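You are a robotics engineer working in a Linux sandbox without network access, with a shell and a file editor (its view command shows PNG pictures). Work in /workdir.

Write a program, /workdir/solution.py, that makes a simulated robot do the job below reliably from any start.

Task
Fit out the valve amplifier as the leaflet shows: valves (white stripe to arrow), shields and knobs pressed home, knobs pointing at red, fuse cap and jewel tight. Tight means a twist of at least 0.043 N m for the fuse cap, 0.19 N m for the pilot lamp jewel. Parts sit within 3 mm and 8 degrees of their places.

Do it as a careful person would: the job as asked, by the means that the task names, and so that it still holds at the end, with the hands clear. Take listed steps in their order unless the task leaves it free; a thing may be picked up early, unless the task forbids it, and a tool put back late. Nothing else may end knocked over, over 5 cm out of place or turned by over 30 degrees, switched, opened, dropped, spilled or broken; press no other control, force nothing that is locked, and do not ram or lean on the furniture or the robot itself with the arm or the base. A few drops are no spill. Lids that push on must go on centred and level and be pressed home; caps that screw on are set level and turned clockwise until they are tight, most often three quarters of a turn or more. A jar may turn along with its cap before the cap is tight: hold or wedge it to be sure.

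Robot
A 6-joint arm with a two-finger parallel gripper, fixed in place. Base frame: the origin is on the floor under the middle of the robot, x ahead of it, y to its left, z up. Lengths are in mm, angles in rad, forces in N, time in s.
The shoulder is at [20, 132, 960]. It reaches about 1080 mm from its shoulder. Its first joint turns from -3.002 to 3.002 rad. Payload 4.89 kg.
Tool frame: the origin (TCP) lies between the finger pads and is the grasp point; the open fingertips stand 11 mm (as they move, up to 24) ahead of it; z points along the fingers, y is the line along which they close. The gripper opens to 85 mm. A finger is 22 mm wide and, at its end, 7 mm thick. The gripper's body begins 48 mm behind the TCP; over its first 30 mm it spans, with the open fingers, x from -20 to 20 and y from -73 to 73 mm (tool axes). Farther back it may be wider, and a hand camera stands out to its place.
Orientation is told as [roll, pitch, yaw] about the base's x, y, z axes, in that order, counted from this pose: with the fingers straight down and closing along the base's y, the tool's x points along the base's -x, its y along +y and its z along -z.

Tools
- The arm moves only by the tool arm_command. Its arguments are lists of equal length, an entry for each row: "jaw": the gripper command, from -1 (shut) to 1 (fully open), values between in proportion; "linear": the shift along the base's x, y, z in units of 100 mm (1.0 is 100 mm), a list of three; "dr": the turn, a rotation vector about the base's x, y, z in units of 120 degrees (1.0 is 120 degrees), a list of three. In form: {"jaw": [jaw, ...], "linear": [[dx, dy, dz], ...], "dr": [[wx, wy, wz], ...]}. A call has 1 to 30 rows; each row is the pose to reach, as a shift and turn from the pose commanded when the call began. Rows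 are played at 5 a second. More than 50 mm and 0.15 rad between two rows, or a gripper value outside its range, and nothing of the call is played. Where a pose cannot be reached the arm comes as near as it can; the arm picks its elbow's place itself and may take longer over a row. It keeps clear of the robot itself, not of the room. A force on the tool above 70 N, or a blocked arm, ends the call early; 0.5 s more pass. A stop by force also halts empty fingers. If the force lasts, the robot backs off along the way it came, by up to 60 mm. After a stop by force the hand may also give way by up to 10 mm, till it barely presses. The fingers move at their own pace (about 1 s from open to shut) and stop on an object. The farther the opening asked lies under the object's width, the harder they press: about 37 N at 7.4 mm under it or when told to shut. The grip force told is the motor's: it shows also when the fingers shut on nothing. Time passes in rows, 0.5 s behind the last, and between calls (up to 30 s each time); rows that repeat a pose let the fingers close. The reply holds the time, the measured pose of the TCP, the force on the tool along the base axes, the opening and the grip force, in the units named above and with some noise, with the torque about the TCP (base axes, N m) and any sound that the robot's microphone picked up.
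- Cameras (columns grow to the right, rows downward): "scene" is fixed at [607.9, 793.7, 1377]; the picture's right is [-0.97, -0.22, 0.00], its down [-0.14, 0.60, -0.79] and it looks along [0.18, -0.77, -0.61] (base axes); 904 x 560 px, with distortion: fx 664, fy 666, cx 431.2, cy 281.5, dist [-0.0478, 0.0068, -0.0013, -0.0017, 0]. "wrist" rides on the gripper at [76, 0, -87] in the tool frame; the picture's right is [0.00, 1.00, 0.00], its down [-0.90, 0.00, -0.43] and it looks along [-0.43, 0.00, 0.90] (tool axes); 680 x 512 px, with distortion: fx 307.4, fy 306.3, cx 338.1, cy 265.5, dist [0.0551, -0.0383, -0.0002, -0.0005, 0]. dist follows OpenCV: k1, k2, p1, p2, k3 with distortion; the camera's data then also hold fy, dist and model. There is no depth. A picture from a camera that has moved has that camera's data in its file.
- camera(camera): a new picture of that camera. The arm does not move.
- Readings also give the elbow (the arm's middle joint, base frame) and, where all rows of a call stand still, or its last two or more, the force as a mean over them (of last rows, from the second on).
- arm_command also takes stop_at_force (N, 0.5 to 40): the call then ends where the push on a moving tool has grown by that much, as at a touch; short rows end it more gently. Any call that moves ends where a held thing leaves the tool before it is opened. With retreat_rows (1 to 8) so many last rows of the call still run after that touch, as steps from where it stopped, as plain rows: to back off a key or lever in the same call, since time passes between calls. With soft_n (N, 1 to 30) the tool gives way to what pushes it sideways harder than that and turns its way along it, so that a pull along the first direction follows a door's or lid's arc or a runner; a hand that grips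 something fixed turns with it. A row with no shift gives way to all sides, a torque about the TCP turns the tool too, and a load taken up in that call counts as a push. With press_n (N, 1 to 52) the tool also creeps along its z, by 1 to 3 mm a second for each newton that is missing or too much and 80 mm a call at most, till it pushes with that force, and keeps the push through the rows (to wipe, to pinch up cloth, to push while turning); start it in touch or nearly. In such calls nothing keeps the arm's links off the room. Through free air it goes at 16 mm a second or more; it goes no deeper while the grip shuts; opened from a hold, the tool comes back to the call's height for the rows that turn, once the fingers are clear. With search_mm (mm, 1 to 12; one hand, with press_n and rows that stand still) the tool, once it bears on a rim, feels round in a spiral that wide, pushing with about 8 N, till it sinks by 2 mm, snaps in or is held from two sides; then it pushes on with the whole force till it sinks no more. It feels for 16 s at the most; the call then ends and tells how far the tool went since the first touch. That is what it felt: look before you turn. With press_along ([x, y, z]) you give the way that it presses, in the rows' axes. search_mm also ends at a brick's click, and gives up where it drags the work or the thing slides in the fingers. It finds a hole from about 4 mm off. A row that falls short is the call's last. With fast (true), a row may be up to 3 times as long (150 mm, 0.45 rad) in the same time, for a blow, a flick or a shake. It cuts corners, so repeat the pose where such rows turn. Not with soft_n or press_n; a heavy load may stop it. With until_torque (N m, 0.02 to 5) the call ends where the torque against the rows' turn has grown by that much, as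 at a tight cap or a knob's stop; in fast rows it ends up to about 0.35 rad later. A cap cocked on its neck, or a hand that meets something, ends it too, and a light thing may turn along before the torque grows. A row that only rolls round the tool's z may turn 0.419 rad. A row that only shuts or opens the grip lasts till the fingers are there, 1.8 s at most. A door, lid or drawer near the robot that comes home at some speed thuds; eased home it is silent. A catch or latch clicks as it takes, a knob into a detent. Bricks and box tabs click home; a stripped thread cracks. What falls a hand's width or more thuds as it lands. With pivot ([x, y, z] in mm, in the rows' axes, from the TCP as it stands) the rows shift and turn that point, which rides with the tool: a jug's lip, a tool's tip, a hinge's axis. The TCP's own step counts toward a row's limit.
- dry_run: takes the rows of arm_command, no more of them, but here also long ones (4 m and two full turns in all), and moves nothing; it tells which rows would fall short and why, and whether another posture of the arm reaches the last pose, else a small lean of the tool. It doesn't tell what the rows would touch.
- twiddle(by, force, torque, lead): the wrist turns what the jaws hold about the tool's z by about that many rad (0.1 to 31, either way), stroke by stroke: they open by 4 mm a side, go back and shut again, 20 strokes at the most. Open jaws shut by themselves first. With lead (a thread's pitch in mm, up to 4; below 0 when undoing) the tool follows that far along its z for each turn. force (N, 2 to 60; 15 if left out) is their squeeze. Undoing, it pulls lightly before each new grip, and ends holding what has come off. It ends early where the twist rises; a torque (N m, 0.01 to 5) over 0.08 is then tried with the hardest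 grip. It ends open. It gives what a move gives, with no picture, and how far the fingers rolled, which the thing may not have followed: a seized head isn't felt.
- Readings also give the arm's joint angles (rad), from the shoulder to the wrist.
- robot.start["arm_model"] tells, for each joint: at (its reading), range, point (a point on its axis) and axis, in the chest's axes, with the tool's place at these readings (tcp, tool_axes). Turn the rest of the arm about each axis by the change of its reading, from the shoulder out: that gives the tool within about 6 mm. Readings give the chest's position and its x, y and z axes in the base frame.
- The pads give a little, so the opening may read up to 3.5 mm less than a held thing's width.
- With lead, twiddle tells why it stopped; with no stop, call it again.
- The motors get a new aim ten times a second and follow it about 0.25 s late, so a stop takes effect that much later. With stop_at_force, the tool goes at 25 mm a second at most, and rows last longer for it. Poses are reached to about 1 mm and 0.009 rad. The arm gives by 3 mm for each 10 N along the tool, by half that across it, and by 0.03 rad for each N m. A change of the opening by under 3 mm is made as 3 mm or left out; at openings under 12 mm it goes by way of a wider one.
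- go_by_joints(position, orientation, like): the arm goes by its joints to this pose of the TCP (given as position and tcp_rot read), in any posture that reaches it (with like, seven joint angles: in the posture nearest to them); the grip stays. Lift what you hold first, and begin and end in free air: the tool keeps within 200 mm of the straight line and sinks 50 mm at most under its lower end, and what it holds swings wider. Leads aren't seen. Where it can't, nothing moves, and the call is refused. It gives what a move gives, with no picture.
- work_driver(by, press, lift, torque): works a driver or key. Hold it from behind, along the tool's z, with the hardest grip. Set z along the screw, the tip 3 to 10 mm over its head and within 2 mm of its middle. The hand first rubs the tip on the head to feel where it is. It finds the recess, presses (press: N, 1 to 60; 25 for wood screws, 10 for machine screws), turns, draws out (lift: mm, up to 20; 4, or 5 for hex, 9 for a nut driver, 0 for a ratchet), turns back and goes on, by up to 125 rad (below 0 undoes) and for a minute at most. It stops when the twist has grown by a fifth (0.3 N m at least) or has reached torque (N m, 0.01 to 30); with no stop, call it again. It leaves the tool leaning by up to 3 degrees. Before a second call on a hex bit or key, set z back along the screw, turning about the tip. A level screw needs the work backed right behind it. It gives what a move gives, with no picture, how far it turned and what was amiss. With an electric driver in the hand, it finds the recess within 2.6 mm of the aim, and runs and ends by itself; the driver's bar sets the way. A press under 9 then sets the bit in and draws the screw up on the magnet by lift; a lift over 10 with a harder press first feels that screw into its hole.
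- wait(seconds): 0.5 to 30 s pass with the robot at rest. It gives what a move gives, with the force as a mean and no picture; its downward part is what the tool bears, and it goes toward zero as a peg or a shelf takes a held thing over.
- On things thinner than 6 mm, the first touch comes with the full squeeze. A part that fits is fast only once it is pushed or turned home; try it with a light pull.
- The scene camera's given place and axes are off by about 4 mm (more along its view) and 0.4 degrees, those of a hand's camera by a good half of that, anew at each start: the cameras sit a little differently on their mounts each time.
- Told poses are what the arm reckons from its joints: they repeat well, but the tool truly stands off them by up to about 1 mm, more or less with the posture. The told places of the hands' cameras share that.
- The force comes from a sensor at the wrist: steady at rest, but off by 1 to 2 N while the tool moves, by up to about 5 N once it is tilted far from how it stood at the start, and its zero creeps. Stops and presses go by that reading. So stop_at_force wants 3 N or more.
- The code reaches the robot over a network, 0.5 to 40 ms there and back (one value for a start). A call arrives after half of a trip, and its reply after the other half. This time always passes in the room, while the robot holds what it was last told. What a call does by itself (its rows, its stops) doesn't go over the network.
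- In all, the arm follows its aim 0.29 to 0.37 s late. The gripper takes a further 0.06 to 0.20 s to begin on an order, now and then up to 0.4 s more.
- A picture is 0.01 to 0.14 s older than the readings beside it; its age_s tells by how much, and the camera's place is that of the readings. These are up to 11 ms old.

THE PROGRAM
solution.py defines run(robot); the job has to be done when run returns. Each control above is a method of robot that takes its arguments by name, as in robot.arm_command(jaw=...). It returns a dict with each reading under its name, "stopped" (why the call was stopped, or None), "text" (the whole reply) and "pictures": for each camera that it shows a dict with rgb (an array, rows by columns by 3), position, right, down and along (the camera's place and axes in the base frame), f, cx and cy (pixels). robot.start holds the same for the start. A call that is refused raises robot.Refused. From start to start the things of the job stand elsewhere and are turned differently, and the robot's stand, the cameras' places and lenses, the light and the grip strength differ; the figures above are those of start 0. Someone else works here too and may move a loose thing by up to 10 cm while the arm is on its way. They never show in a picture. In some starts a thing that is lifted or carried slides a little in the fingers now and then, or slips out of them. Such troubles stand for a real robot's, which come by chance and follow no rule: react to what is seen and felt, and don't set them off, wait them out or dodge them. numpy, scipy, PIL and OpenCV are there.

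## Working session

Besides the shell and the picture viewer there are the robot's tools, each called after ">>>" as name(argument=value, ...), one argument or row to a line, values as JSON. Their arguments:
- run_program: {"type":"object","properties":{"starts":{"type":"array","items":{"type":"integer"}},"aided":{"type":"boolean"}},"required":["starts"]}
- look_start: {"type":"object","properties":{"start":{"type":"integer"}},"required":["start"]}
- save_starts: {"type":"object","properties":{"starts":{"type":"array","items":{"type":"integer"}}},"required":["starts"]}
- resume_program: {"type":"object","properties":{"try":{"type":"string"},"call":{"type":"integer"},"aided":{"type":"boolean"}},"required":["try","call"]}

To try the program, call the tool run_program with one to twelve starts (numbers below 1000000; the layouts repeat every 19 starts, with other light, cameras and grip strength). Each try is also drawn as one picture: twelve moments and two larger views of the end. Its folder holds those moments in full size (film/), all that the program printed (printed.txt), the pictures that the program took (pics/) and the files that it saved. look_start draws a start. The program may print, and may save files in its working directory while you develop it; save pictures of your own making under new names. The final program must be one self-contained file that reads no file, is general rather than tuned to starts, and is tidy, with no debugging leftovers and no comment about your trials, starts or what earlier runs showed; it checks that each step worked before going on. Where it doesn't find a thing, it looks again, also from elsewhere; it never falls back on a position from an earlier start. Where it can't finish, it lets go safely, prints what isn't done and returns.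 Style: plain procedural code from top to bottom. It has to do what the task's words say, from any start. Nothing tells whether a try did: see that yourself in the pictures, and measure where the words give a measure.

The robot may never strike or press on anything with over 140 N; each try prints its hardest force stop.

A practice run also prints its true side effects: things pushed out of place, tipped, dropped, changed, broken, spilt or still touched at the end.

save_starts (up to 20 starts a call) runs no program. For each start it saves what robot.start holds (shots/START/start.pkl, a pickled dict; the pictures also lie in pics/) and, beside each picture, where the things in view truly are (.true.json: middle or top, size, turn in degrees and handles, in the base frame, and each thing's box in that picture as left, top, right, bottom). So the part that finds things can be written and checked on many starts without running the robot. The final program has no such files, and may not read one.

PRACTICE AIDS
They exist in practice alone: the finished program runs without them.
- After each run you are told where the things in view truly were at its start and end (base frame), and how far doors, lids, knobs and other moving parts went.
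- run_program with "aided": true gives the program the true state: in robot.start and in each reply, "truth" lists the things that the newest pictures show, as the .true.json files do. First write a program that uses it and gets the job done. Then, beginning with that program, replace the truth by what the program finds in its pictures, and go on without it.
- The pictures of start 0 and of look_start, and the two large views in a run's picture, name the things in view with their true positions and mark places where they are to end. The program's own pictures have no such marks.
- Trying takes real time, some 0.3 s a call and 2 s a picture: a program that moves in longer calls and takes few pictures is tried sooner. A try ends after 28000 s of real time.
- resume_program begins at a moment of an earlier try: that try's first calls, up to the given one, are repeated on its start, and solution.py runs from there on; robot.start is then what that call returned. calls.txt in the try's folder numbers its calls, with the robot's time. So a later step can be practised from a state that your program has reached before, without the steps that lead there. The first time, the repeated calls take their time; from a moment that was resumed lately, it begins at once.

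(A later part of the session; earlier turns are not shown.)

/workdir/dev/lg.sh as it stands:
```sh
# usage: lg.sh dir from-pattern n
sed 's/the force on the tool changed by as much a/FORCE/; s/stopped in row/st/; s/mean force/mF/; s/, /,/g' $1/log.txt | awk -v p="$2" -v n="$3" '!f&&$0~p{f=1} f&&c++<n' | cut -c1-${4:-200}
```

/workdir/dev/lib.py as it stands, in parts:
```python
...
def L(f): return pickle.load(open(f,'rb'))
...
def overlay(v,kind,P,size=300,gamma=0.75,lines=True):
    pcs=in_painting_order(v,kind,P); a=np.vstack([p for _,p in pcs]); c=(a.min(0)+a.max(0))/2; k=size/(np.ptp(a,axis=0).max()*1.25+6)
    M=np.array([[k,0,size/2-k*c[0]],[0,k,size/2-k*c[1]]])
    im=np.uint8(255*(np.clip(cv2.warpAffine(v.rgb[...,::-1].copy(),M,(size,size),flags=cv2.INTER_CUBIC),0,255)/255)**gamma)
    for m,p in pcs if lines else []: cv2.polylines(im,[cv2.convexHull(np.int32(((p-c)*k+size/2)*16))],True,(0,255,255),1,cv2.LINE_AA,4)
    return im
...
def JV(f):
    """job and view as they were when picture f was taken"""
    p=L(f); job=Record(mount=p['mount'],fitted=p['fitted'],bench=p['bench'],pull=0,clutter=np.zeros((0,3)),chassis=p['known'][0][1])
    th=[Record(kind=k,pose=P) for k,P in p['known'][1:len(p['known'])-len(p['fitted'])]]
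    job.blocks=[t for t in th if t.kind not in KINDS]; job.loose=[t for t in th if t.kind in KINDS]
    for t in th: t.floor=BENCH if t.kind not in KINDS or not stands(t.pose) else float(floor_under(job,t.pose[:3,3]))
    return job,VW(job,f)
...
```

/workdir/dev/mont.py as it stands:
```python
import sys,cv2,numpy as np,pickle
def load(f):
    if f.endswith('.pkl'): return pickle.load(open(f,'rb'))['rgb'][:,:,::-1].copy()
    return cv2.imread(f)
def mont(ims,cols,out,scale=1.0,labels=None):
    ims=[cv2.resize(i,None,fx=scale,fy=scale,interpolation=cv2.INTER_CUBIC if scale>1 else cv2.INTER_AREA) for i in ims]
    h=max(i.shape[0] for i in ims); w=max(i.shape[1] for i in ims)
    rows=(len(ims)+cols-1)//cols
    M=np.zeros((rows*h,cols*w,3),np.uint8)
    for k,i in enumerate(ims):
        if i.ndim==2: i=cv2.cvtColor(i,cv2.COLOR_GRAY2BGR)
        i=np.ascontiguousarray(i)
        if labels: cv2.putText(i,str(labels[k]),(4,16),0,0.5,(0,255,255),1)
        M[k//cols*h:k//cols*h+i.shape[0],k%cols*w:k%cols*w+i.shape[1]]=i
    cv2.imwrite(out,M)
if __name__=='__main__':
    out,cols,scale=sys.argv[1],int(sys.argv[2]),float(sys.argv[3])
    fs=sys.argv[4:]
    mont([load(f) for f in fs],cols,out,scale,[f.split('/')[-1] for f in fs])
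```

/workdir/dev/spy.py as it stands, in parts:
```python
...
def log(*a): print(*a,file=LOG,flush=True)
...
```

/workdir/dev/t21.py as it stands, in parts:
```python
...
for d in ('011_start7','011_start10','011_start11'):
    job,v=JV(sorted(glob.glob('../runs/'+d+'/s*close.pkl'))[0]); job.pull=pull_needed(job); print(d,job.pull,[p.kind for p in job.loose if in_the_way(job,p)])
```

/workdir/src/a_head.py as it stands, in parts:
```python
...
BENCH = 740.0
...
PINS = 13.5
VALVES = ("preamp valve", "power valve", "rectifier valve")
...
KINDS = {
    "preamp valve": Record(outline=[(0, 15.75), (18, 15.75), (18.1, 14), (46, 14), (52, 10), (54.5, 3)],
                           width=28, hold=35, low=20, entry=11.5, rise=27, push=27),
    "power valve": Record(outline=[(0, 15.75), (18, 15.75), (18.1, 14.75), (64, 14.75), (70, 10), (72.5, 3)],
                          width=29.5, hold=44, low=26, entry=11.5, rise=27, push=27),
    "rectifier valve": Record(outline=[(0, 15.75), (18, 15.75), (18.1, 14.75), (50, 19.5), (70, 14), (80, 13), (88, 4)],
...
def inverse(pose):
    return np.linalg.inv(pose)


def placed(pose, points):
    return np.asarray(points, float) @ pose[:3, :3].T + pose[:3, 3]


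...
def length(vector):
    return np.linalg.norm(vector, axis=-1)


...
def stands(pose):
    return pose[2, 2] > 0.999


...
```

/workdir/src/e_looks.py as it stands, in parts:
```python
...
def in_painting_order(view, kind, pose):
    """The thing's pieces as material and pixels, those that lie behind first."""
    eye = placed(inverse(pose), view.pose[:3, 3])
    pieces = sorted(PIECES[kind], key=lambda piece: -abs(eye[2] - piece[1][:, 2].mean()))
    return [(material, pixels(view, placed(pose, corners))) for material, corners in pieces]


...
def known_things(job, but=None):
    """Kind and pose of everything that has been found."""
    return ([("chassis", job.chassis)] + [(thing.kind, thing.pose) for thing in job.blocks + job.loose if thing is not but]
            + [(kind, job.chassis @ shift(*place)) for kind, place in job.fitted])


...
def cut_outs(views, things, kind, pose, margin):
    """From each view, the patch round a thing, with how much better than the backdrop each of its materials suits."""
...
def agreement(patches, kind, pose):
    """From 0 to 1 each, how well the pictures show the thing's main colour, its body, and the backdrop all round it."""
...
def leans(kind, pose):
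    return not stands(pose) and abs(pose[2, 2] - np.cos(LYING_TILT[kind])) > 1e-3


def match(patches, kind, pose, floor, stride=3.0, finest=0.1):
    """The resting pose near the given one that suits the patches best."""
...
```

>>> run_program(
  starts=[23,24,26,27,30,32,33,34,35,36,37,47],
  aided=true,
)

```text
start 23: the program ran to its end; ended at 670 s after 288 calls; force stops 0; side effects: none; picture: runs/014_start23/film.png
truly, at the start (base frame, mm): amplifier chassis middle [811.0, 227.0, 801.0], turned -87.0 degrees; mains fuse middle [588.0, 245.0, 760.0], turned -90.0 degrees; preamp valve middle [662.0, 380.0, 781.0], turned -65.0 degrees; preamp valve middle [662.0, 200.0, 781.0], turned -125.0 degrees; valve shield middle [647.0, 114.0, 773.0], turned -95.0 degrees; valve shield middle [783.0, -86.0, 773.0], turned -99.0 degrees; power valve middle [662.0, 440.0, 790.0], turned -105.0 degrees; power valve middle [662.0, 260.0, 790.0], turned -50.0 degrees; rectifier valve middle [662.0, 320.0, 797.0], turned -115.0 degrees; fuse cap middle [609.0, 65.0, 748.0], turned -89.0 degrees; pilot lamp jewel middle [716.0, -18.0, 748.0], turned 80.0 degrees; pointer knob middle [651.0, 506.0, 748.0], turned 126.0 degrees; pointer knob middle [585.0, 349.0, 748.0], turned -116.0 degrees; pointer knob middle [605.0, 298.0, 748.0], turned 10.0 degrees; fuse block middle [588.0, 245.0, 748.0], turned -90.0 degrees; valve block middle [662.0, 320.0, 750.0], turned -90.0 degrees
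truly, at the end (base frame, mm): amplifier chassis middle [811.0, 227.0, 801.0], turned -87.0 degrees; preamp valve middle [807.0, 302.0, 821.0], turned -88.0 degrees; preamp valve middle [804.0, 372.0, 821.0], turned -87.0 degrees; valve shield middle [803.0, 372.0, 829.0], turned -80.0 degrees; valve shield middle [807.0, 302.0, 829.0], turned -164.0 degrees; power valve middle [814.0, 167.0, 830.0], turned -84.0 degrees; power valve middle [811.0, 232.0, 830.0], turned -87.0 degrees; rectifier valve middle [818.0, 92.0, 838.0], turned -83.0 degrees; fuse cap middle [758.0, 89.0, 816.0], turned -87.0 degrees; pilot lamp jewel middle [754.0, 159.0, 807.0], turned 92.0 degrees; pointer knob middle [750.0, 299.0, 807.0], turned -87.0 degrees; pointer knob middle [746.0, 364.0, 807.0], turned -89.0 degrees; pointer knob middle [753.0, 234.0, 807.0], turned -86.0 degrees; fuse block middle [588.0, 245.0, 748.0], turned -90.0 degrees; valve block middle [662.0, 320.0, 750.0], turned -90.0 degrees
inhand shield [-1.4 -1.8 -2.6 -0.   0.7] 209.7; inhand rectifier valve [ 1.9  2.6 -0.3  4.2 -0.2] 321.5; inhand knob [-2.8  0.7  2.7  0.2  1.7] 626.6 | cpu 32

start 24: the program ran to its end; ended at 650 s after 277 calls; force stops 0; side effects: none; picture: runs/014_start24/film.png
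truly, at the start (base frame, mm): amplifier chassis middle [843.0, -137.0, 801.0], turned 81.0 degrees; mains fuse middle [600.0, -222.0, 760.0], turned -85.0 degrees; preamp valve middle [662.0, 30.0, 781.0], turned -65.0 degrees; preamp valve middle [662.0, -150.0, 781.0], turned -125.0 degrees; valve shield middle [676.0, -270.0, 773.0], turned -61.0 degrees; valve shield middle [685.0, -379.0, 773.0], turned 81.0 degrees; power valve middle [823.0, 145.0, 755.0], turned -173.0 degrees; power valve middle [662.0, -90.0, 790.0], turned -50.0 degrees; rectifier valve middle [662.0, -30.0, 797.0], turned -115.0 degrees; fuse cap middle [617.0, -288.0, 748.0], turned -70.0 degrees; pilot lamp jewel middle [592.0, -359.0, 748.0], turned 111.0 degrees; pointer knob middle [688.0, 173.0, 748.0], turned -4.0 degrees; pointer knob middle [593.0, 69.0, 748.0], turned 49.0 degrees; pointer knob middle [589.0, -94.0, 748.0], turned 5.0 degrees; fuse block middle [600.0, -222.0, 748.0], turned -85.0 degrees; valve block middle [662.0, -30.0, 750.0], turned -90.0 degrees
truly, at the end (base frame, mm): amplifier chassis middle [843.0, -137.0, 801.0], turned 81.0 degrees; mains fuse middle [600.0, -222.0, 760.0], turned -85.0 degrees; preamp valve middle [822.0, -281.0, 821.0], turned 81.0 degrees; preamp valve middle [832.0, -212.0, 821.0], turned 81.0 degrees; valve shield middle [832.0, -211.0, 829.0], turned -116.0 degrees; valve shield middle [821.0, -281.0, 829.0], turned 102.0 degrees; power valve middle [724.0, -135.0, 755.0], turned -173.0 degrees; power valve middle [843.0, -143.0, 830.0], turned 80.0 degrees; rectifier valve middle [663.0, 91.0, 797.0], turned -110.0 degrees; fuse cap middle [676.0, -388.0, 748.0], turned -70.0 degrees; pilot lamp jewel middle [592.0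, -359.0, 748.0], turned 111.0 degrees; pointer knob middle [688.0, 173.0, 748.0], turned -4.0 degrees; pointer knob middle [593.0, 69.0, 748.0], turned 49.0 degrees; pointer knob middle [797.0, 140.0, 748.0], turned 81.0 degrees; valve block middle [660.0, -28.0, 750.0], turned -91.0 degrees; fuse block middle [600.0, -222.0, 748.0], turned -85.0 degrees
Not done: part 6 of 13, a power valve.
Not done: part 7 of 13, a rectifier valve.
Not done: part 8 of 13, a fuse.
Not done: part 9 of 13, a fuse cap.
Not done: part 10 of 13, a jewel.
Not done: part 11 of 13, a knob.
Not done: part 12 of 13, a knob.
Not done: part 13 of 13, a knob.
aside pow DOUBT; survey 359.6 ; aside pow ; aside pow ; aside pow DOUBT; survey 449.9 ; aside pow ; aside pow ; aside pow DOUBT; survey 538.1 ; aside pow DOUBT; survey 584.1 ; aside pow DOUBT; survey 629.3 ; aside pow DOUBT | cpu 104

start 26: the program ran to its end; ended at 1299 s after 535 calls; force stops 0; side effects: none; picture: runs/014_start26/film.png
truly, at the start (base frame, mm): amplifier chassis middle [918.0, 264.0, 801.0], turned 95.0 degrees; mains fuse middle [696.0, 181.0, 760.0], turned -83.0 degrees; preamp valve middle [762.0, 330.0, 781.0], turned -65.0 degrees; preamp valve middle [762.0, 150.0, 781.0], turned -125.0 degrees; valve shield middle [759.0, 50.0, 773.0], turned 117.0 degrees; valve shield middle [915.0, -33.0, 773.0], turned 89.0 degrees; power valve middle [669.0, 475.0, 755.0], turned 5.0 degrees; power valve middle [762.0, 210.0, 790.0], turned -50.0 degrees; rectifier valve middle [762.0, 270.0, 797.0], turned -115.0 degrees; fuse cap middle [710.0, 119.0, 748.0], turned -86.0 degrees; pilot lamp jewel middle [706.0, -37.0, 748.0], turned 55.0 degrees; pointer knob middle [767.0, 465.0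, 748.0], turned 132.0 degrees; pointer knob middle [674.0, 376.0, 748.0], turned -147.0 degrees; pointer knob middle [678.0, 323.0, 748.0], turned -2.0 degrees; fuse block middle [696.0, 181.0, 748.0], turned -83.0 degrees
truly, at the end (base frame, mm): amplifier chassis middle [880.0, 258.0, 801.0], turned 93.0 degrees; preamp valve middle [885.0, 184.0, 821.0], turned 94.0 degrees; valve shield middle [885.0, 183.0, 829.0], turned 46.0 degrees; valve shield middle [889.0, 114.0, 829.0], turned 86.0 degrees; power valve middle [881.0, 253.0, 830.0], turned 97.0 degrees; power valve middle [877.0, 318.0, 830.0], turned 96.0 degrees; rectifier valve middle [873.0, 393.0, 837.0], turned 94.0 degrees; fuse cap middle [932.0, 397.0, 816.0], turned -79.0 degrees; pilot lamp jewel middle [700.0, 58.0, 748.0], turned -160.0 degrees; pointer knob middle [767.0, 465.0, 748.0], turned 132.0 degrees; pointer knob middle [792.0, -75.0, 748.0], turned 92.0 degrees; pointer knob middle [680.0, -167.0, 748.0], turned 94.0 degrees; fuse block middle [696.0, 181.0, 748.0], turned -83.0 degrees; valve block middle [756.0, 270.0, 750.0], turned -88.0 degrees
Not done: part 10 of 13, a jewel.
Not done: part 11 of 13, a knob.
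Not done: part 12 of 13, a knob.
Not done: part 13 of 13, a knob.
pull 37; aside kno ; aside kno ; aside fus ; survey 196.3 ; aside pow ; aside pow ; FAILED jewel 818.1; survey 851.6 ; misplaced jewel [1035.5  306.2  740. ] t0 err [ -0.9   1.2  -0.5   0.  124. ]; aside jew ; inhand jewel [  2.4   2.5   0.1   0.  116.8] 907.3; FAILED jewel 942.6; inhand jewel [  0.9   2.2   0.    0.  120.8] 957.8; FAILED jewel 992.6; inhand jewel [ -0.3   2.4  -0.    0.  120.7] 1007.8; FAILED jewel 1042.5; inhand jewel [  1.    2.2  -0.2   0.  122.9] 1057.8; FAILED jewel 1092.7; inhand jewel [  1.5   2.1  -0.8   0.  121.9] 1108.1; FAILED jewel 1142.9; inhand jewel [  1.4   2.4  -0.1   0.  119.9] 1158.2; FAILED jewel 1193.3; inhand jewel [  2.    2.5   0.1   0.  120.7] 1208.4; FAILED jewel 1243.4; inhand jewel [  1.1   2.3  -0.6   0.  126.9] 1258.6; FAILED jewel 1293.7 | cpu 72

start 27: the program ran to its end; ended at 720 s after 309 calls; force stops 0; side effects: none; picture: runs/014_start27/film.png
truly, at the start (base frame, mm): amplifier chassis middle [691.0, -544.0, 801.0], turned -144.0 degrees; mains fuse middle [490.0, -353.0, 760.0], turned -139.0 degrees; preamp valve middle [631.0, -305.0, 781.0], turned -110.0 degrees; preamp valve middle [441.0, -536.0, 774.0], turned -8.0 degrees; valve shield middle [397.0, -465.0, 773.0], turned -129.0 degrees; valve shield middle [334.0, -582.0, 773.0], turned 68.0 degrees; power valve middle [716.0, -174.0, 755.0], turned 60.0 degrees; power valve middle [546.0, -390.0, 790.0], turned -95.0 degrees; rectifier valve middle [588.0, -348.0, 797.0], turned -160.0 degrees; fuse cap middle [435.0, -386.0, 748.0], turned 72.0 degrees; pilot lamp jewel middle [365.0, -427.0, 748.0], turned 134.0 degrees; pointer knob middle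 [637.0, -205.0, 748.0], turned -121.0 degrees; pointer knob middle [567.0, -233.0, 748.0], turned 66.0 degrees; pointer knob middle [517.0, -279.0, 748.0], turned -67.0 degrees; fuse block middle [490.0, -353.0, 748.0], turned -139.0 degrees
truly, at the end (base frame, mm): amplifier chassis middle [691.0, -544.0, 801.0], turned -144.0 degrees; preamp valve middle [752.0, -500.0, 821.0], turned -144.0 degrees; preamp valve middle [809.0, -459.0, 821.0], turned -144.0 degrees; valve shield middle [809.0, -459.0, 829.0], turned -103.0 degrees; valve shield middle [752.0, -500.0, 829.0], turned 14.0 degrees; power valve middle [643.0, -580.0, 830.0], turned -140.0 degrees; power valve middle [696.0, -542.0, 830.0], turned -143.0 degrees; rectifier valve middle [583.0, -624.0, 837.0], turned -143.0 degrees; fuse cap middle [547.0, -575.0, 816.0], turned 108.0 degrees; pilot lamp jewel middle [604.0, -534.0, 807.0], turned 116.0 degrees; pointer knob middle [771.0, -415.0, 807.0], turned -146.0 degrees; pointer knob middle [666.0, -492.0, 807.0], turned -143.0 degrees; pointer knob middle [718.0, -454.0, 807.0], turned -142.0 degrees; valve block middle [588.0, -348.0, 750.0], turned -135.0 degrees; fuse block middle [490.0, -354.0, 748.0], turned -139.0 degrees; white patch lead middle [817.0, -110.0, 743.0]
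aside pow  | cpu 31

start 30: the program ran to its end; ended at 1270 s after 538 calls; force stops 0; side effects: none; picture: runs/014_start30/film.png
truly, at the start (base frame, mm): amplifier chassis middle [931.0, 341.0, 801.0], turned 87.0 degrees; mains fuse middle [642.0, 195.0, 760.0], turned -97.0 degrees; preamp valve middle [771.0, 236.0, 774.0], turned -6.0 degrees; preamp valve middle [739.0, 71.0, 755.0], turned 178.0 degrees; valve shield middle [818.0, 108.0, 773.0], turned 62.0 degrees; valve shield middle [805.0, 8.0, 773.0], turned -162.0 degrees; power valve middle [620.0, 386.0, 755.0], turned 88.0 degrees; power valve middle [712.0, 210.0, 790.0], turned -50.0 degrees; rectifier valve middle [712.0, 270.0, 797.0], turned -115.0 degrees; fuse cap middle [720.0, -14.0, 748.0], turned -128.0 degrees; pilot lamp jewel middle [671.0, -8.0, 748.0], turned -83.0 degrees; pointer knob middle [783.0, 376.0, 748.0], turned 104.0 degrees; pointer knob middle [645.0, 443.0, 748.0], turned 56.0 degrees; pointer knob middle [627.0, 307.0, 748.0], turned -32.0 degrees; fuse block middle [642.0, 195.0, 748.0], turned -97.0 degrees
truly, at the end (base frame, mm): amplifier chassis middle [910.0, 338.0, 801.0], turned 86.0 degrees; preamp valve middle [906.0, 263.0, 821.0], turned 88.0 degrees; valve shield middle [906.0, 263.0, 829.0], turned 123.0 degrees; valve shield middle [901.0, 193.0, 829.0], turned -145.0 degrees; power valve middle [911.0, 333.0, 830.0], turned 87.0 degrees; power valve middle [914.0, 398.0, 830.0], turned 88.0 degrees; rectifier valve middle [919.0, 473.0, 837.0], turned 85.0 degrees; fuse cap middle [979.0, 469.0, 816.0], turned -115.0 degrees; pilot lamp jewel middle [974.0, 399.0, 807.0], turned -60.0 degrees; pointer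 knob middle [963.0, 259.0, 807.0], turned 87.0 degrees; pointer knob middle [958.0, 194.0, 807.0], turned 86.0 degrees; pointer knob middle [967.0, 324.0, 807.0], turned 88.0 degrees; valve block middle [691.0, 272.0, 750.0], turned -95.0 degrees; fuse block middle [640.0, 195.0, 748.0], turned -95.0 degrees; white patch lead middle [705.0, 600.0, 743.0]; white patch plug middle [824.0, 576.0, 747.0], turned -90.0 degrees
pull 112; aside pre ; aside pow ; aside kno ; aside kno ; aside kno ; aside kno ; survey 263.0 ; aside pre ; nostripe 386.7; survey 421.2 ; inhand preamp valve [-3.7 -1.4 -0.1  1.  -0.2] 466.8; aside pow ; inhand rectifier valve [-4.4 -1.7  0.1  1.   1.8] 671.4; FAILED rectifier valve 709.2; inhand rectifier valve [-3.2 -1.9 -0.6 -1.  -0.1] 734.2; FAILED rectifier valve 772.1; inhand rectifier valve [-3.2 -1.4  0.2 -1.1 -0.2] 795.9; FAILED knob 1141.7; 1265.5 move<push_chassis_back stopped in row 5: the held thing left the tool; the commanded pose is now the measured one | cpu 85

start 32: the program ran to its end; ended at 730 s after 312 calls; force stops 0; side effects: none; picture: runs/014_start32/film.png
truly, at the start (base frame, mm): amplifier chassis middle [923.0, 206.0, 801.0], turned -95.0 degrees; mains fuse middle [693.0, 239.0, 760.0], turned -93.0 degrees; preamp valve middle [762.0, 380.0, 781.0], turned -65.0 degrees; preamp valve middle [762.0, 200.0, 781.0], turned -125.0 degrees; valve shield middle [736.0, 99.0, 773.0], turned -10.0 degrees; valve shield middle [839.0, -124.0, 773.0], turned 92.0 degrees; power valve middle [863.0, 502.0, 755.0], turned 162.0 degrees; power valve middle [762.0, 260.0, 790.0], turned -50.0 degrees; rectifier valve middle [762.0, 320.0, 797.0], turned -115.0 degrees; fuse cap middle [705.0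, 148.0, 748.0], turned -100.0 degrees; pilot lamp jewel middle [772.0, -4.0, 748.0], turned -49.0 degrees; pointer knob middle [766.0, 546.0, 748.0], turned -3.0 degrees; pointer knob middle [690.0, 444.0, 748.0], turned 26.0 degrees; pointer knob middle [671.0, 339.0, 748.0], turned -30.0 degrees; fuse block middle [693.0, 239.0, 748.0], turned -93.0 degrees
truly, at the end (base frame, mm): amplifier chassis middle [923.0, 206.0, 801.0], turned -95.0 degrees; preamp valve middle [937.0, 350.0, 821.0], turned -95.0 degrees; preamp valve middle [930.0, 280.0, 821.0], turned -96.0 degrees; valve shield middle [930.0, 280.0, 829.0], turned 31.0 degrees; valve shield middle [936.0, 350.0, 829.0], turned 144.0 degrees; power valve middle [918.0, 146.0, 830.0], turned -95.0 degrees; power valve middle [924.0, 211.0, 830.0], turned -93.0 degrees; rectifier valve middle [913.0, 71.0, 838.0], turned -92.0 degrees; fuse cap middle [851.0, 77.0, 816.0], turned -55.0 degrees; pilot lamp jewel middle [857.0, 146.0, 807.0], turned -40.0 degrees; pointer knob middle [873.0, 286.0, 807.0], turned -96.0 degrees; pointer knob middle [867.0, 221.0, 807.0], turned -95.0 degrees; pointer knob middle [879.0, 350.0, 807.0], turned -97.0 degrees; fuse block middle [692.0, 240.0, 748.0], turned -93.0 degrees; valve block middle [762.0, 320.0, 750.0], turned -90.0 degrees
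aside pow ; gone fuse cap [ -5.4 -25.6   0.   -0.    1. ] 370.8; FAILED fuse cap 370.8; survey 404.4  | cpu 39

start 33: the program ran to its end; ended at 1464 s after 594 calls; force stops 0; side effects: none; picture: runs/014_start33/film.png
truly, at the start (base frame, mm): amplifier chassis middle [878.0, 291.0, 801.0], turned 94.0 degrees; mains fuse middle [570.0, 263.0, 760.0], turned -92.0 degrees; preamp valve middle [688.0, 379.0, 781.0], turned -76.0 degrees; preamp valve middle [654.0, 202.0, 781.0], turned -136.0 degrees; valve shield middle [738.0, 46.0, 773.0], turned -54.0 degrees; valve shield middle [658.0, 12.0, 773.0], turned -84.0 degrees; power valve middle [764.0, 546.0, 755.0], turned -127.0 degrees; power valve middle [665.0, 261.0, 790.0], turned -61.0 degrees; rectifier valve middle [677.0, 320.0, 797.0], turned -126.0 degrees; fuse cap middle [575.0, 179.0, 748.0], turned -68.0 degrees; pilot lamp jewel middle [572.0, 105.0, 748.0], turned -68.0 degrees; pointer knob middle [650.0, 553.0, 748.0], turned -109.0 degrees; pointer knob middle [574.0, 464.0, 748.0], turned 151.0 degrees; pointer knob middle [582.0, 359.0, 748.0], turned 141.0 degrees; fuse block middle [570.0, 263.0, 748.0], turned -92.0 degrees
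truly, at the end (base frame, mm): amplifier chassis middle [866.0, 288.0, 801.0], turned 93.0 degrees; mains fuse middle [570.0, 263.0, 760.0], turned -92.0 degrees; preamp valve middle [871.0, 214.0, 821.0], turned 86.0 degrees; valve shield middle [871.0, 214.0, 829.0], turned -109.0 degrees; valve shield middle [875.0, 144.0, 829.0], turned -80.0 degrees; power valve middle [868.0, 283.0, 830.0], turned 94.0 degrees; power valve middle [886.0, 339.0, 811.0], turned 155.0 degrees; rectifier valve middle [677.0, 320.0, 797.0], turned -126.0 degrees; fuse cap middle [575.0, 179.0, 748.0], turned -68.0 degrees; pilot lamp jewel middle [572.0, 105.0, 748.0], turned -68.0 degrees; pointer knob middle [650.0, 553.0, 748.0], turned -109.0 degrees; pointer knob middle [574.0, 464.0, 748.0], turned 151.0 degrees; pointer knob middle [582.0, 359.0, 748.0], turned 141.0 degrees; fuse block middle [570.0, 263.0, 748.0], turned -92.0 degrees; valve block middle [677.0, 320.0, 750.0], turned -101.0 degrees
Not done: part 6 of 13, a power valve.
Not done: part 7 of 13, a rectifier valve.
Not done: part 8 of 13, a fuse.
Not done: part 9 of 13, a fuse cap.
Not done: part 10 of 13, a jewel.
Not done: part 11 of 13, a knob.
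Not done: part 12 of 13, a knob.
Not done: part 13 of 13, a knob.
pull 12; survey 112.0 ; inhand preamp valve [ 3.6  2.3  0.5 -6.6  0.9] 199.0; inhand power valve [ 3.   3.2  1.8 -2.6  0.8] 307.9; 327.6 travel<carry stopped in row 8: the held thing left the tool; the commanded pose is now the measured one; FAILED power valve 330.6; survey 365.0 ; misplaced power valve [792.1 525.6 756.1] t91 err [-3.3  3.8 -0.5 -0.  -0.1]; misplaced power valve [855.6 617.7 753.5] t0 err [ -90.  -70.  -28. -127.   91.]; aside pow ; gone power valve [  -5.8   72.   -34.5 -103.4   91. ] 413.3; nostripe 413.3; survey 491.7 ['power valve']; aside pow ; aside pow ; inhand power valve [ 3.7 -0.9  0.4  0.7  0.7] 596.2; survey 655.6 ; misplaced power valve [856.7 617.3 753.5] t0 err [  30.8 -276.8   28.   155.    91. ]; gone power valve [  30.8 -276.8   28.    25.    91. ] 679.4; nostripe 679.4; survey 760.9 ; misplaced power valve [855.8 615.7 753.5] t0 err [  31.8 -275.1   2 | cpu 307

start 34: the program ran to its end; ended at 695 s after 302 calls; force stops 0; side effects: none; picture: runs/014_start34/film.png
truly, at the start (base frame, mm): amplifier chassis middle [808.0, 172.0, 801.0], turned -84.0 degrees; mains fuse middle [539.0, 250.0, 760.0], turned -102.0 degrees; preamp valve middle [678.0, 417.0, 774.0], turned -130.0 degrees; preamp valve middle [612.0, 200.0, 781.0], turned -125.0 degrees; valve shield middle [654.0, 75.0, 773.0], turned -64.0 degrees; valve shield middle [639.0, -27.0, 773.0], turned -37.0 degrees; power valve middle [749.0, 435.0, 755.0], turned -139.0 degrees; power valve middle [612.0, 260.0, 790.0], turned -50.0 degrees; rectifier valve middle [612.0, 320.0, 797.0], turned -115.0 degrees; fuse cap middle [538.0, 180.0, 748.0], turned 8.0 degrees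; pilot lamp jewel middle [586.0, 127.0, 748.0], turned 154.0 degrees; pointer knob middle [587.0, 512.0, 748.0], turned 159.0 degrees; pointer knob middle [546.0, 461.0, 748.0], turned -152.0 degrees; pointer knob middle [528.0, 382.0, 748.0], turned -24.0 degrees
truly, at the end (base frame, mm): amplifier chassis middle [808.0, 171.0, 801.0], turned -84.0 degrees; preamp valve middle [794.0, 316.0, 821.0], turned -85.0 degrees; preamp valve middle [801.0, 246.0, 821.0], turned -83.0 degrees; valve shield middle [800.0, 246.0, 829.0], turned -132.0 degrees; valve shield middle [793.0, 316.0, 829.0], turned -3.0 degrees; power valve middle [814.0, 112.0, 830.0], turned -85.0 degrees; power valve middle [808.0, 177.0, 830.0], turned -84.0 degrees; rectifier valve middle [821.0, 37.0, 837.0], turned -83.0 degrees; fuse cap middle [761.0, 31.0, 816.0], turned -7.0 degrees; pilot lamp jewel middle [754.0, 101.0, 806.0], turned 110.0 degrees; pointer knob middle [743.0, 240.0, 807.0], turned -85.0 degrees; pointer knob middle [750.0, 176.0, 807.0], turned -83.0 degrees; pointer knob middle [737.0, 305.0, 807.0], turned -85.0 degrees; fuse block middle [539.0, 250.0, 748.0], turned -102.0 degrees; valve block middle [612.0, 320.0, 750.0], turned -90.0 degrees
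aside pow ; inhand power valve [-2.  -2.7  0.3 -0.4 -0.2] 281.9 | cpu 31

start 35: the program ran to its end; ended at 656 s after 285 calls; force stops 0; side effects: none; picture: runs/014_start35/film.png
truly, at the start (base frame, mm): amplifier chassis middle [937.0, 299.0, 801.0], turned -86.0 degrees; mains fuse middle [676.0, 188.0, 760.0], turned -90.0 degrees; preamp valve middle [762.0, 330.0, 781.0], turned -65.0 degrees; preamp valve middle [762.0, 150.0, 781.0], turned -125.0 degrees; valve shield middle [861.0, 46.0, 773.0], turned 6.0 degrees; valve shield middle [840.0, -43.0, 773.0], turned -18.0 degrees; power valve middle [785.0, 482.0, 755.0], turned -169.0 degrees; power valve middle [762.0, 210.0, 790.0], turned -50.0 degrees; rectifier valve middle [762.0, 270.0, 797.0], turned -115.0 degrees; fuse cap middle [801.0, 36.0, 748.0], turned 48.0 degrees; pilot lamp jewel middle [696.0, -7.0, 748.0], turned 150.0 degrees; pointer knob middle [679.0, 388.0, 748.0], turned -17.0 degrees; pointer knob middle [683.0, 311.0, 748.0], turned -128.0 degrees; pointer knob middle [680.0, 248.0, 748.0], turned -108.0 degrees
truly, at the end (base frame, mm): amplifier chassis middle [937.0, 299.0, 801.0], turned -86.0 degrees; mains fuse middle [676.0, 188.0, 760.0], turned -90.0 degrees; preamp valve middle [932.0, 374.0, 821.0], turned -88.0 degrees; preamp valve middle [927.0, 443.0, 821.0], turned -86.0 degrees; valve shield middle [932.0, 373.0, 829.0], turned 36.0 degrees; valve shield middle [927.0, 443.0, 829.0], turned 34.0 degrees; power valve middle [839.0, 119.0, 755.0], turned -170.0 degrees; power valve middle [937.0, 304.0, 830.0], turned -85.0 degrees; rectifier valve middle [762.0, 270.0, 797.0], turned -115.0 degrees; fuse cap middle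 [727.0, -101.0, 748.0], turned 41.0 degrees; pilot lamp jewel middle [696.0, -7.0, 748.0], turned 150.0 degrees; pointer knob middle [679.0, 388.0, 748.0], turned -17.0 degrees; pointer knob middle [683.0, 311.0, 748.0], turned -128.0 degrees; pointer knob middle [680.0, 248.0, 748.0], turned -108.0 degrees; valve block middle [762.0, 270.0, 750.0], turned -90.0 degrees; fuse block middle [676.0, 188.0, 748.0], turned -90.0 degrees
Not done: part 6 of 13, a power valve.
Not done: part 7 of 13, a rectifier valve.
Not done: part 8 of 13, a fuse.
Not done: part 9 of 13, a fuse cap.
Not done: part 10 of 13, a jewel.
Not done: part 11 of 13, a knob.
Not done: part 12 of 13, a knob.
Not done: part 13 of 13, a knob.
gone shield [21.8 88.   0.   0.   0. ] 134.6; FAILED shield 134.6; survey 169.9 ; aside pow ; gone power valve [  -9.7  -46.2  -20.5 -105.1  116. ] 330.4; nostripe 330.4; survey 365.5 ; misplaced power valve [750.  118.2 760. ] t0 err [  2.7 -12.9 -20.5  29.  116. ]; gone power valve [  2.7 -12.9 -20.5 -65.  116. ] 386.2; nostripe 386.2; survey 421.9 ; misplaced power valve [746.2 133.9 776.1] t91 err [-0.3 -0.  -6.5 -0.  24.9]; aside pow ; gone power valve [ 40.    2.5 -20.5 120.  116. ] 480.3; nostripe 480.3; survey 514.0 ; misplaced power valve [839.1 155.2 754.4] t68 err [-9.1 -1.5  3.4 -0.  48.3]; aside pow ; gone power valve [ 77.8 -31.8 -34.5  76.   91. ] 560.2; nostripe 560.2; survey 596.0 ; aside pow ; aside pow ; aside pow DOUBT | cpu 100

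start 36: the program ran to its end; ended at 741 s after 309 calls; force stops 0; side effects: none; picture: runs/014_start36/film.png
truly, at the start (base frame, mm): amplifier chassis middle [831.0, 330.0, 801.0], turned 92.0 degrees; mains fuse middle [524.0, 249.0, 760.0], turned -78.0 degrees; preamp valve middle [614.0, 411.0, 781.0], turned -55.0 degrees; preamp valve middle [643.0, 233.0, 781.0], turned -115.0 degrees; valve shield middle [627.0, 88.0, 773.0], turned -17.0 degrees; valve shield middle [580.0, 12.0, 773.0], turned -171.0 degrees; power valve middle [687.0, 480.0, 755.0], turned 104.0 degrees; power valve middle [633.0, 292.0, 790.0], turned -40.0 degrees; rectifier valve middle [623.0, 351.0, 797.0], turned -105.0 degrees; fuse cap middle [614.0, 168.0, 748.0], turned -14.0 degrees; pilot lamp jewel middle [549.0, 79.0, 748.0], turned 16.0 degrees; pointer knob middle [625.0, 560.0, 748.0], turned 151.0 degrees; pointer knob middle [525.0, 396.0, 748.0], turned -134.0 degrees; pointer knob middle [505.0, 328.0, 748.0], turned 69.0 degrees; fuse block middle [524.0, 249.0, 748.0], turned -78.0 degrees; valve block middle [623.0, 351.0, 750.0], turned -80.0 degrees
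truly, at the end (base frame, mm): amplifier chassis middle [831.0, 330.0, 801.0], turned 92.0 degrees; mains fuse middle [524.0, 249.0, 760.0], turned -78.0 degrees; preamp valve middle [833.0, 255.0, 821.0], turned 91.0 degrees; preamp valve middle [835.0, 185.0, 821.0], turned 91.0 degrees; valve shield middle [833.0, 255.0, 829.0], turned -101.0 degrees; valve shield middle [835.0, 185.0, 829.0], turned -142.0 degrees; power valve middle [709.0, -8.0, 755.0], turned -84.0 degrees; power valve middle [831.0, 325.0, 830.0], turned 93.0 degrees; rectifier valve middle [623.0, 351.0, 797.0], turned -105.0 degrees; fuse cap middle [614.0, 168.0, 748.0], turned -14.0 degrees; pilot lamp jewel middle [549.0, 79.0, 748.0], turned 16.0 degrees; pointer knob middle [625.0, 560.0, 748.0], turned 151.0 degrees; pointer knob middle [525.0, 396.0, 748.0], turned -134.0 degrees; pointer knob middle [505.0, 328.0, 748.0], turned 69.0 degrees; valve block middle [623.0, 351.0, 750.0], turned -80.0 degrees; fuse block middle [524.0, 249.0, 748.0], turned -78.0 degrees
Not done: part 6 of 13, a power valve.
Not done: part 7 of 13, a rectifier valve.
Not done: part 8 of 13, a fuse.
Not done: part 9 of 13, a fuse cap.
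Not done: part 10 of 13, a jewel.
Not done: part 11 of 13, a knob.
Not done: part 12 of 13, a knob.
Not done: part 13 of 13, a knob.
aside pow ; gone power valve [-1.2 -1.9 -0.5 -0.   1.9] 295.7; aside pow DOUBT; survey 330.8 ; gone power valve [-1.2 -0.  -0.5 -0.   1.9] 348.7; aside pow DOUBT; survey 384.9 ; gone power valve [-1.7  0.2 -0.5 -0.   1.9] 403.4; aside pow DOUBT; survey 438.5 ; gone power valve [-0.9 -0.2 -0.5 -0.   1.9] 458.0; aside pow DOUBT; survey 493.1 ; gone power valve [-1.2  0.1 -0.5 -0.   1.9] 512.4; aside pow DOUBT; survey 547.1 ; gone power valve [-1.4 -0.2 -0.5 -0.   1.9] 566.4; aside pow DOUBT; survey 601.4 ; gone power valve [-1.2 -0.  -0.5 -0.   1.9] 623.2; aside pow DOUBT; survey 658.2 ; gone power valve [-1.5  0.2 -0.5 -0.   1.9] 679.4; aside pow DOUBT; survey 714.4 ; gone power valve [-0.6  0.3 -0.5 -0.   1.9] 734.9; aside pow DOUBT | cpu 138

start 37: the program ran to its end; ended at 1187 s after 468 calls; force stops 0; side effects: none; picture: runs/014_start37/film.png
truly, at the start (base frame, mm): amplifier chassis middle [888.0, 7.0, 801.0], turned -90.0 degrees; mains fuse middle [622.0, 62.0, 760.0], turned -83.0 degrees; preamp valve middle [706.0, 183.0, 781.0], turned -65.0 degrees; preamp valve middle [706.0, 3.0, 781.0], turned -125.0 degrees; valve shield middle [705.0, -79.0, 773.0], turned -85.0 degrees; valve shield middle [779.0, -219.0, 773.0], turned 18.0 degrees; power valve middle [841.0, 357.0, 755.0], turned -19.0 degrees; power valve middle [706.0, 63.0, 790.0], turned -50.0 degrees; rectifier valve middle [706.0, 123.0, 797.0], turned -115.0 degrees; fuse cap middle [615.0, -59.0, 748.0], turned -76.0 degrees; pilot lamp jewel middle [662.0, -147.0, 748.0], turned 163.0 degrees; pointer knob middle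 [764.0, 298.0, 748.0], turned 28.0 degrees; pointer knob middle [623.0, 246.0, 748.0], turned -118.0 degrees; pointer knob middle [634.0, 148.0, 748.0], turned -15.0 degrees; fuse block middle [622.0, 62.0, 748.0], turned -83.0 degrees
truly, at the end (base frame, mm): amplifier chassis middle [888.0, 7.0, 801.0], turned -90.0 degrees; mains fuse middle [622.0, 62.0, 760.0], turned -83.0 degrees; preamp valve middle [888.0, 152.0, 822.0], turned -89.0 degrees; valve shield middle [888.0, 152.0, 829.0], turned -50.0 degrees; valve shield middle [888.0, 82.0, 829.0], turned 0.0 degrees; power valve middle [888.0, 12.0, 830.0], turned -90.0 degrees; power valve middle [887.0, 46.0, 811.0], turned 92.0 degrees; rectifier valve middle [706.0, 123.0, 797.0], turned -115.0 degrees; fuse cap middle [615.0, -59.0, 748.0], turned -76.0 degrees; pilot lamp jewel middle [662.0, -147.0, 748.0], turned 163.0 degrees; pointer knob middle [764.0, 298.0, 748.0], turned 28.0 degrees; pointer knob middle [623.0, 246.0, 748.0], turned -118.0 degrees; pointer knob middle [634.0, 148.0, 748.0], turned -15.0 degrees; fuse block middle [622.0, 62.0, 748.0], turned -83.0 degrees; valve block middle [706.0, 123.0, 750.0], turned -90.0 degrees
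Not done: part 6 of 13, a power valve.
Not done: part 7 of 13, a rectifier valve.
Not done: part 8 of 13, a fuse.
Not done: part 9 of 13, a fuse cap.
Not done: part 10 of 13, a jewel.
Not done: part 11 of 13, a knob.
Not done: part 12 of 13, a knob.
Not done: part 13 of 13, a knob.
inhand shield [  1.2  -0.7 -21.7  -0.    0.7] 137.7; FAILED shield 223.1; survey 257.8 ; 353.7 travel<carry stopped in row 13: the held thing left the tool; the commanded pose is now the measured one; FAILED power valve 356.9; survey 431.9 ; misplaced power valve [902.2 416.5 753.5] t0 err [-61.8 -60.1 -28.  -19.   91. ]; aside pow ; 535.4 travel<find_stripe out of reach, approached as far as the arm can: row 1 (row 1: joint 6 at its end (1 is at the shoulder); short; gone power valve [ -15.8 -371.1   28.   -32.    91. ] 535.4; nostripe 535.4; survey 571.0 ; misplaced power valve [901.5 419.5 753.5] t0 err [ -15.2 -374.1   28.    92.    91. ]; gone power valve [ -15.2 -374.1   28.   -30.    91. ] 592.9; nostripe 592.9; survey 674.6 ; misplaced power valve [905.4 415.4 753.5] t0 err [ -19.  -369.9   28.    92.    91. ]; gone power valve [ -19.  -369.9   28.   -28.    91. ] 699.1; nostripe | cpu 238

start 47: the program ran to its end; ended at 821 s after 343 calls; force stops 0; side effects: none; picture: runs/014_start47/film.png
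truly, at the start (base frame, mm): amplifier chassis middle [897.0, 35.0, 801.0], turned 81.0 degrees; mains fuse middle [620.0, 49.0, 760.0], turned -93.0 degrees; preamp valve middle [717.0, 195.0, 781.0], turned -70.0 degrees; preamp valve middle [702.0, 16.0, 781.0], turned -130.0 degrees; valve shield middle [661.0, -116.0, 773.0], turned -114.0 degrees; valve shield middle [680.0, -188.0, 773.0], turned -52.0 degrees; power valve middle [778.0, 304.0, 755.0], turned -30.0 degrees; power valve middle [707.0, 75.0, 790.0], turned -55.0 degrees; rectifier valve middle [712.0, 135.0, 797.0], turned -120.0 degrees; fuse cap middle [610.0, -34.0, 748.0], turned 85.0 degrees; pilot lamp jewel middle [725.0, -130.0, 748.0], turned -78.0 degrees; pointer knob middle [735.0, 381.0, 748.0], turned -93.0 degrees; pointer knob middle [621.0, 196.0, 748.0], turned 107.0 degrees; pointer knob middle [638.0, 128.0, 748.0], turned -101.0 degrees; white patch lead middle [705.0, 450.0, 743.0]; yellow patch lead middle [705.0, 550.0, 743.0]
truly, at the end (base frame, mm): amplifier chassis middle [898.0, 35.0, 801.0], turned 81.0 degrees; preamp valve middle [887.0, -39.0, 821.0], turned 79.0 degrees; preamp valve middle [876.0, -108.0, 821.0], turned 82.0 degrees; valve shield middle [886.0, -39.0, 829.0], turned -172.0 degrees; valve shield middle [876.0, -108.0, 829.0], turned -46.0 degrees; power valve middle [907.0, 94.0, 830.0], turned 82.0 degrees; power valve middle [898.0, 30.0, 830.0], turned 80.0 degrees; rectifier valve middle [918.0, 169.0, 837.0], turned 81.0 degrees; fuse cap middle [977.0, 159.0, 816.0], turned 97.0 degrees; pilot lamp jewel middle [967.0, 90.0, 807.0], turned -91.0 degrees; pointer knob middle [943.0, -48.0, 807.0], turned 81.0 degrees; pointer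 knob middle [933.0, -112.0, 807.0], turned 80.0 degrees; pointer knob middle [953.0, 17.0, 807.0], turned 81.0 degrees; fuse block middle [620.0, 49.0, 748.0], turned -93.0 degrees; valve block middle [712.0, 135.0, 750.0], turned -95.0 degrees
gone shield [-28.9 -79.3   0.   -0.    0. ] 173.6; FAILED shield 173.6; survey 207.8 ; inhand power valve [ 2.5  1.6  0.5 -1.3  1. ] 279.4; aside pow  | cpu 46
```

```bash
cd /workdir; grep -n -B4 'NOTE gone' runs/014_start36/log.txt | head -5 | cut -c1-160; sh dev/lg.sh runs/014_start35 'carry_out.*True' 400 150 | awk '/===== power valve \(60/{f=1} f&&c++<30'; cd dev; cat > sh.py <<'E'
from lib import *
# usage: sh.py out cols scale dir n n n ... : whole pictures with the known things outlined
ims=[];lab=[]
for a in sys.argv[3:]:
    if 'start' in a: d='../runs/'+a; continue
    f=glob.glob(d+'/s%03d*.pkl'%int(a))[0]; job,v=JV(f); im=np.uint8(255*(v.rgb[...,::-1]/255)**.8).copy()
    things=[(p.kind,p.pose) for p in job.loose]+([(v.held[0],v.tool@inverse(v.held[1]))] if v.held else [])
    for k,P in things:
        if (P[:3,3]-v.pose[:3,3])@v.pose[:3,2]>30:
            for m,p in in_painting_order(v,k,P): cv2.polylines(im,[cv2.convexHull(np.int32(p*16))],True,(0,255,255),1,cv2.LINE_AA,4)
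    ims.append(im); lab.append(d[-7:]+' '+a)
mont(ims,int(sys.argv[1]),'../v/a.png',float(sys.argv[2]),lab)
E
```

```text
174-NOTE aside pow 
175->> set_aside 1.1s None
176-295.7 travel<take 40  [682.1, -4.9, 824.9] e [-0.2, 0.1, 0.7] 0.004 F [0.9, -0.1, 0.2] Tz -0.01 op 43.7 
177-PIC 26 close
178:NOTE gone power valve [-1.2 -1.9 -0.5 -0.   1.9] 295.7
===== power valve (60,0,4)
302.1 travel<take 29  [772.0,502.3,827.0] e [0.7,0.1,-0.1] 0.003 F [-0.1,0.3,1.7] Tz 0.03 op 43.5 
PIC 35 close
>> look_closely 0.1s (True,'power valve [789.  448.3 756.1] t91 err [-1.3  4.4 -0.5 -0.   1.9]')
303.3 move<take 2  [774.3,498.7,821.9] e [0.7,0.2,-0.3] 0.004 F [-0.5,0.4,1.4] Tz 0.04 op 43.5 
306.3 take<set_aside 7 {'stop_at_force': 8} [783.0,499.9,771.2] e [0.5,0.7,-0.3] 0.004 F [0.0,0.1,1.5] Tz 0.03 op 43.5 
307.8 set_fingers<take 1  [782.9,499.9,771.4] e [0.4,0.7,-0.1] 0.004 F [0.0,-0.2,2.5] Tz 0.05 op 28.9 
309.3 move<take 4  [783.4,498.9,793.0] e [0.9,-0.3,-0.5] 0.003 F [0.0,-0.2,0.0] Tz 0.02 op 28.9 
317.3 travel<carry 32  [770.9,138.0,838.4] e [-0.7,0.5,0.5] 0.004 F [1.9,-0.5,0.2] Tz 0.13 op 28.9 
318.4 move<feel_into 2  [770.7,138.1,836.2] e [-0.9,0.6,0.3] 0.004 F [2.1,-0.9,0.4] Tz 0.13 op 28.9 
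320.3 move<feel_into 8 {'stop_at_force': 5} [771.9,137.7,819.7] e [0.3,0.2,9.8] 0.004 F [2.3,-1.1,1.8] Tz 0.14 op 28.9 st 7: FORCEs was asked; the com
321.6 set_fingers<let_go 1  [771.9,137.7,819.6] e [0.0,0.0,-0.1] 0.0 F [2.2,-1.3,1.3] Tz 0.12 op 38.8 
323.1 let_go<put_down 4  [772.1,137.7,874.7] e [0.1,-0.0,0.5] 0.0 F [2.5,-0.6,0.0] Tz 0.18 op 38.8 
NOTE aside pow 
>> set_aside 0.8s None
330.4 travel<find_stripe 26  [784.3,172.2,880.0] e [0.5,0.0,0.0] 0.004 F [0.4,0.0,0.4] Tz 0.0 op 70.7 
PIC 36 close
NOTE gone power valve [  -9.7  -46.2  -20.5 -105.1  116. ] 330.4
>> look_closely 0.1s (None,'power valve [762.3 151.3 760. ] t0 err [  -9.7  -46.2  -20.5 -105.1  116. ]')
NOTE nostripe 330.4
>> find_stripe 0.1s (None,'power valve [762.3 151.3 760. ] t0 err [  -9.7  -46.2  -20.5 -105.1  116. ]')
338.1 travel<look_from 29  [657.4,495.9,999.7] e [-0.1,-0.6,-0.3] 0.007 F [0.4,0.3,0.6] Tz -0.01 op 85.3 
PIC 37 survey
341.7 travel<look_from 14  [591.2,232.5,940.1] e [-0.0,-0.2,0.1] 0.008 F [0.8,0.4,1.3] Tz 0.01 op 85.3 
PIC 38 survey
345.3 travel<look_from 14  [684.3,-23.0,1000.1] e [-0.4,-0.2,0.1] 0.008 F [0.1,1.2,0.8] Tz 0.01 op 85.3 
PIC 39 survey
348.0 travel<look_from 10  [854.2,-14.0,999.9] e [-0.3,-0.1,-0.1] 0.008 F [0.0,0.6,0.8] Tz 0.01 op 85.3 
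PIC 40 survey
351.2 travel<look_from 12  [840.4,245.7,999.9] e [-0.5,-0.0,-0.1] 0.008 F [0.5,-0.1,0.6] Tz 0.0 op 85.3 
```

```bash
cd /workdir/dev; export OMP_NUM_THREADS=1; cat > t22.py <<'E'
from lib import *
# all close looks at lying valves: error along the axis and across, and the agreement
ims=[];lab=[];R=[]
for d in sorted(glob.glob('../runs/011_*')+glob.glob('../runs/014_*')):
    seen=[]
    for f in sorted(glob.glob(d+'/s*close.pkl')):
        pk=L(f); tip=placed(pk['tool'],(0,0,20))
        th=[(k,P) for k,P in pk['known'][1:len(pk['known'])-len(pk['fitted'])] if k in KINDS]
        k,P=min(th,key=lambda t:length((placed(t[1],(0,0,KINDS[t[0]].hold))-tip)[:2]))
        if stands(P) or k not in VALVES or any(length(P[:3,3]-q)<5 for q in seen): continue
        seen.append(P[:3,3]); job,v=JV(f); p=[p for p in job.loose if length((p.pose-P)[:3,3])<.01][0]
        if leans(k,P): continue
        things=known_things(job,p); Q=match(cut_outs([v],things,k,P,12),k,P,BENCH,1.5,.08); a=agreement(cut_outs([v],things,k,Q,12),k,Q)
        import re; off=np.array(re.findall(r'off \[(.*?)\]',open(d+'/log.txt').read())[0].split(),float)
        T=[t for t in v.truth if t['name']==k]; mid=(0,0,(KINDS[k].outline[-1][0]-PINS)/2); t=min(T,key=lambda t:length(placed(P,mid)-t['centre']))
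        e=[(placed(X,mid)-t['centre']-off)@X[:3,1:3] for X in (P,Q)]
        R.append(np.r_[e[0],e[1],a]); lab.append('%s %s %.1f %.1f|%.1f %.1f'%(d[-2:],k[:2],*e[0],*e[1])); im=overlay(v,k,Q,250); cv2.putText(im,'%.2f %.2f %.2f'%tuple(a),(4,240),0,.5,(0,255,255)); ims.append(im)
R=np.array(R); print(R.mean(0),R.std(0)); mont(ims,8,'../v/a.png',labels=lab)
E
python t22.py
```

```text
[-0.09 -1.06  0.13 -2.62  0.75  0.72  0.84] [0.98 1.11 0.7  2.8  0.14 0.13 0.07]
```

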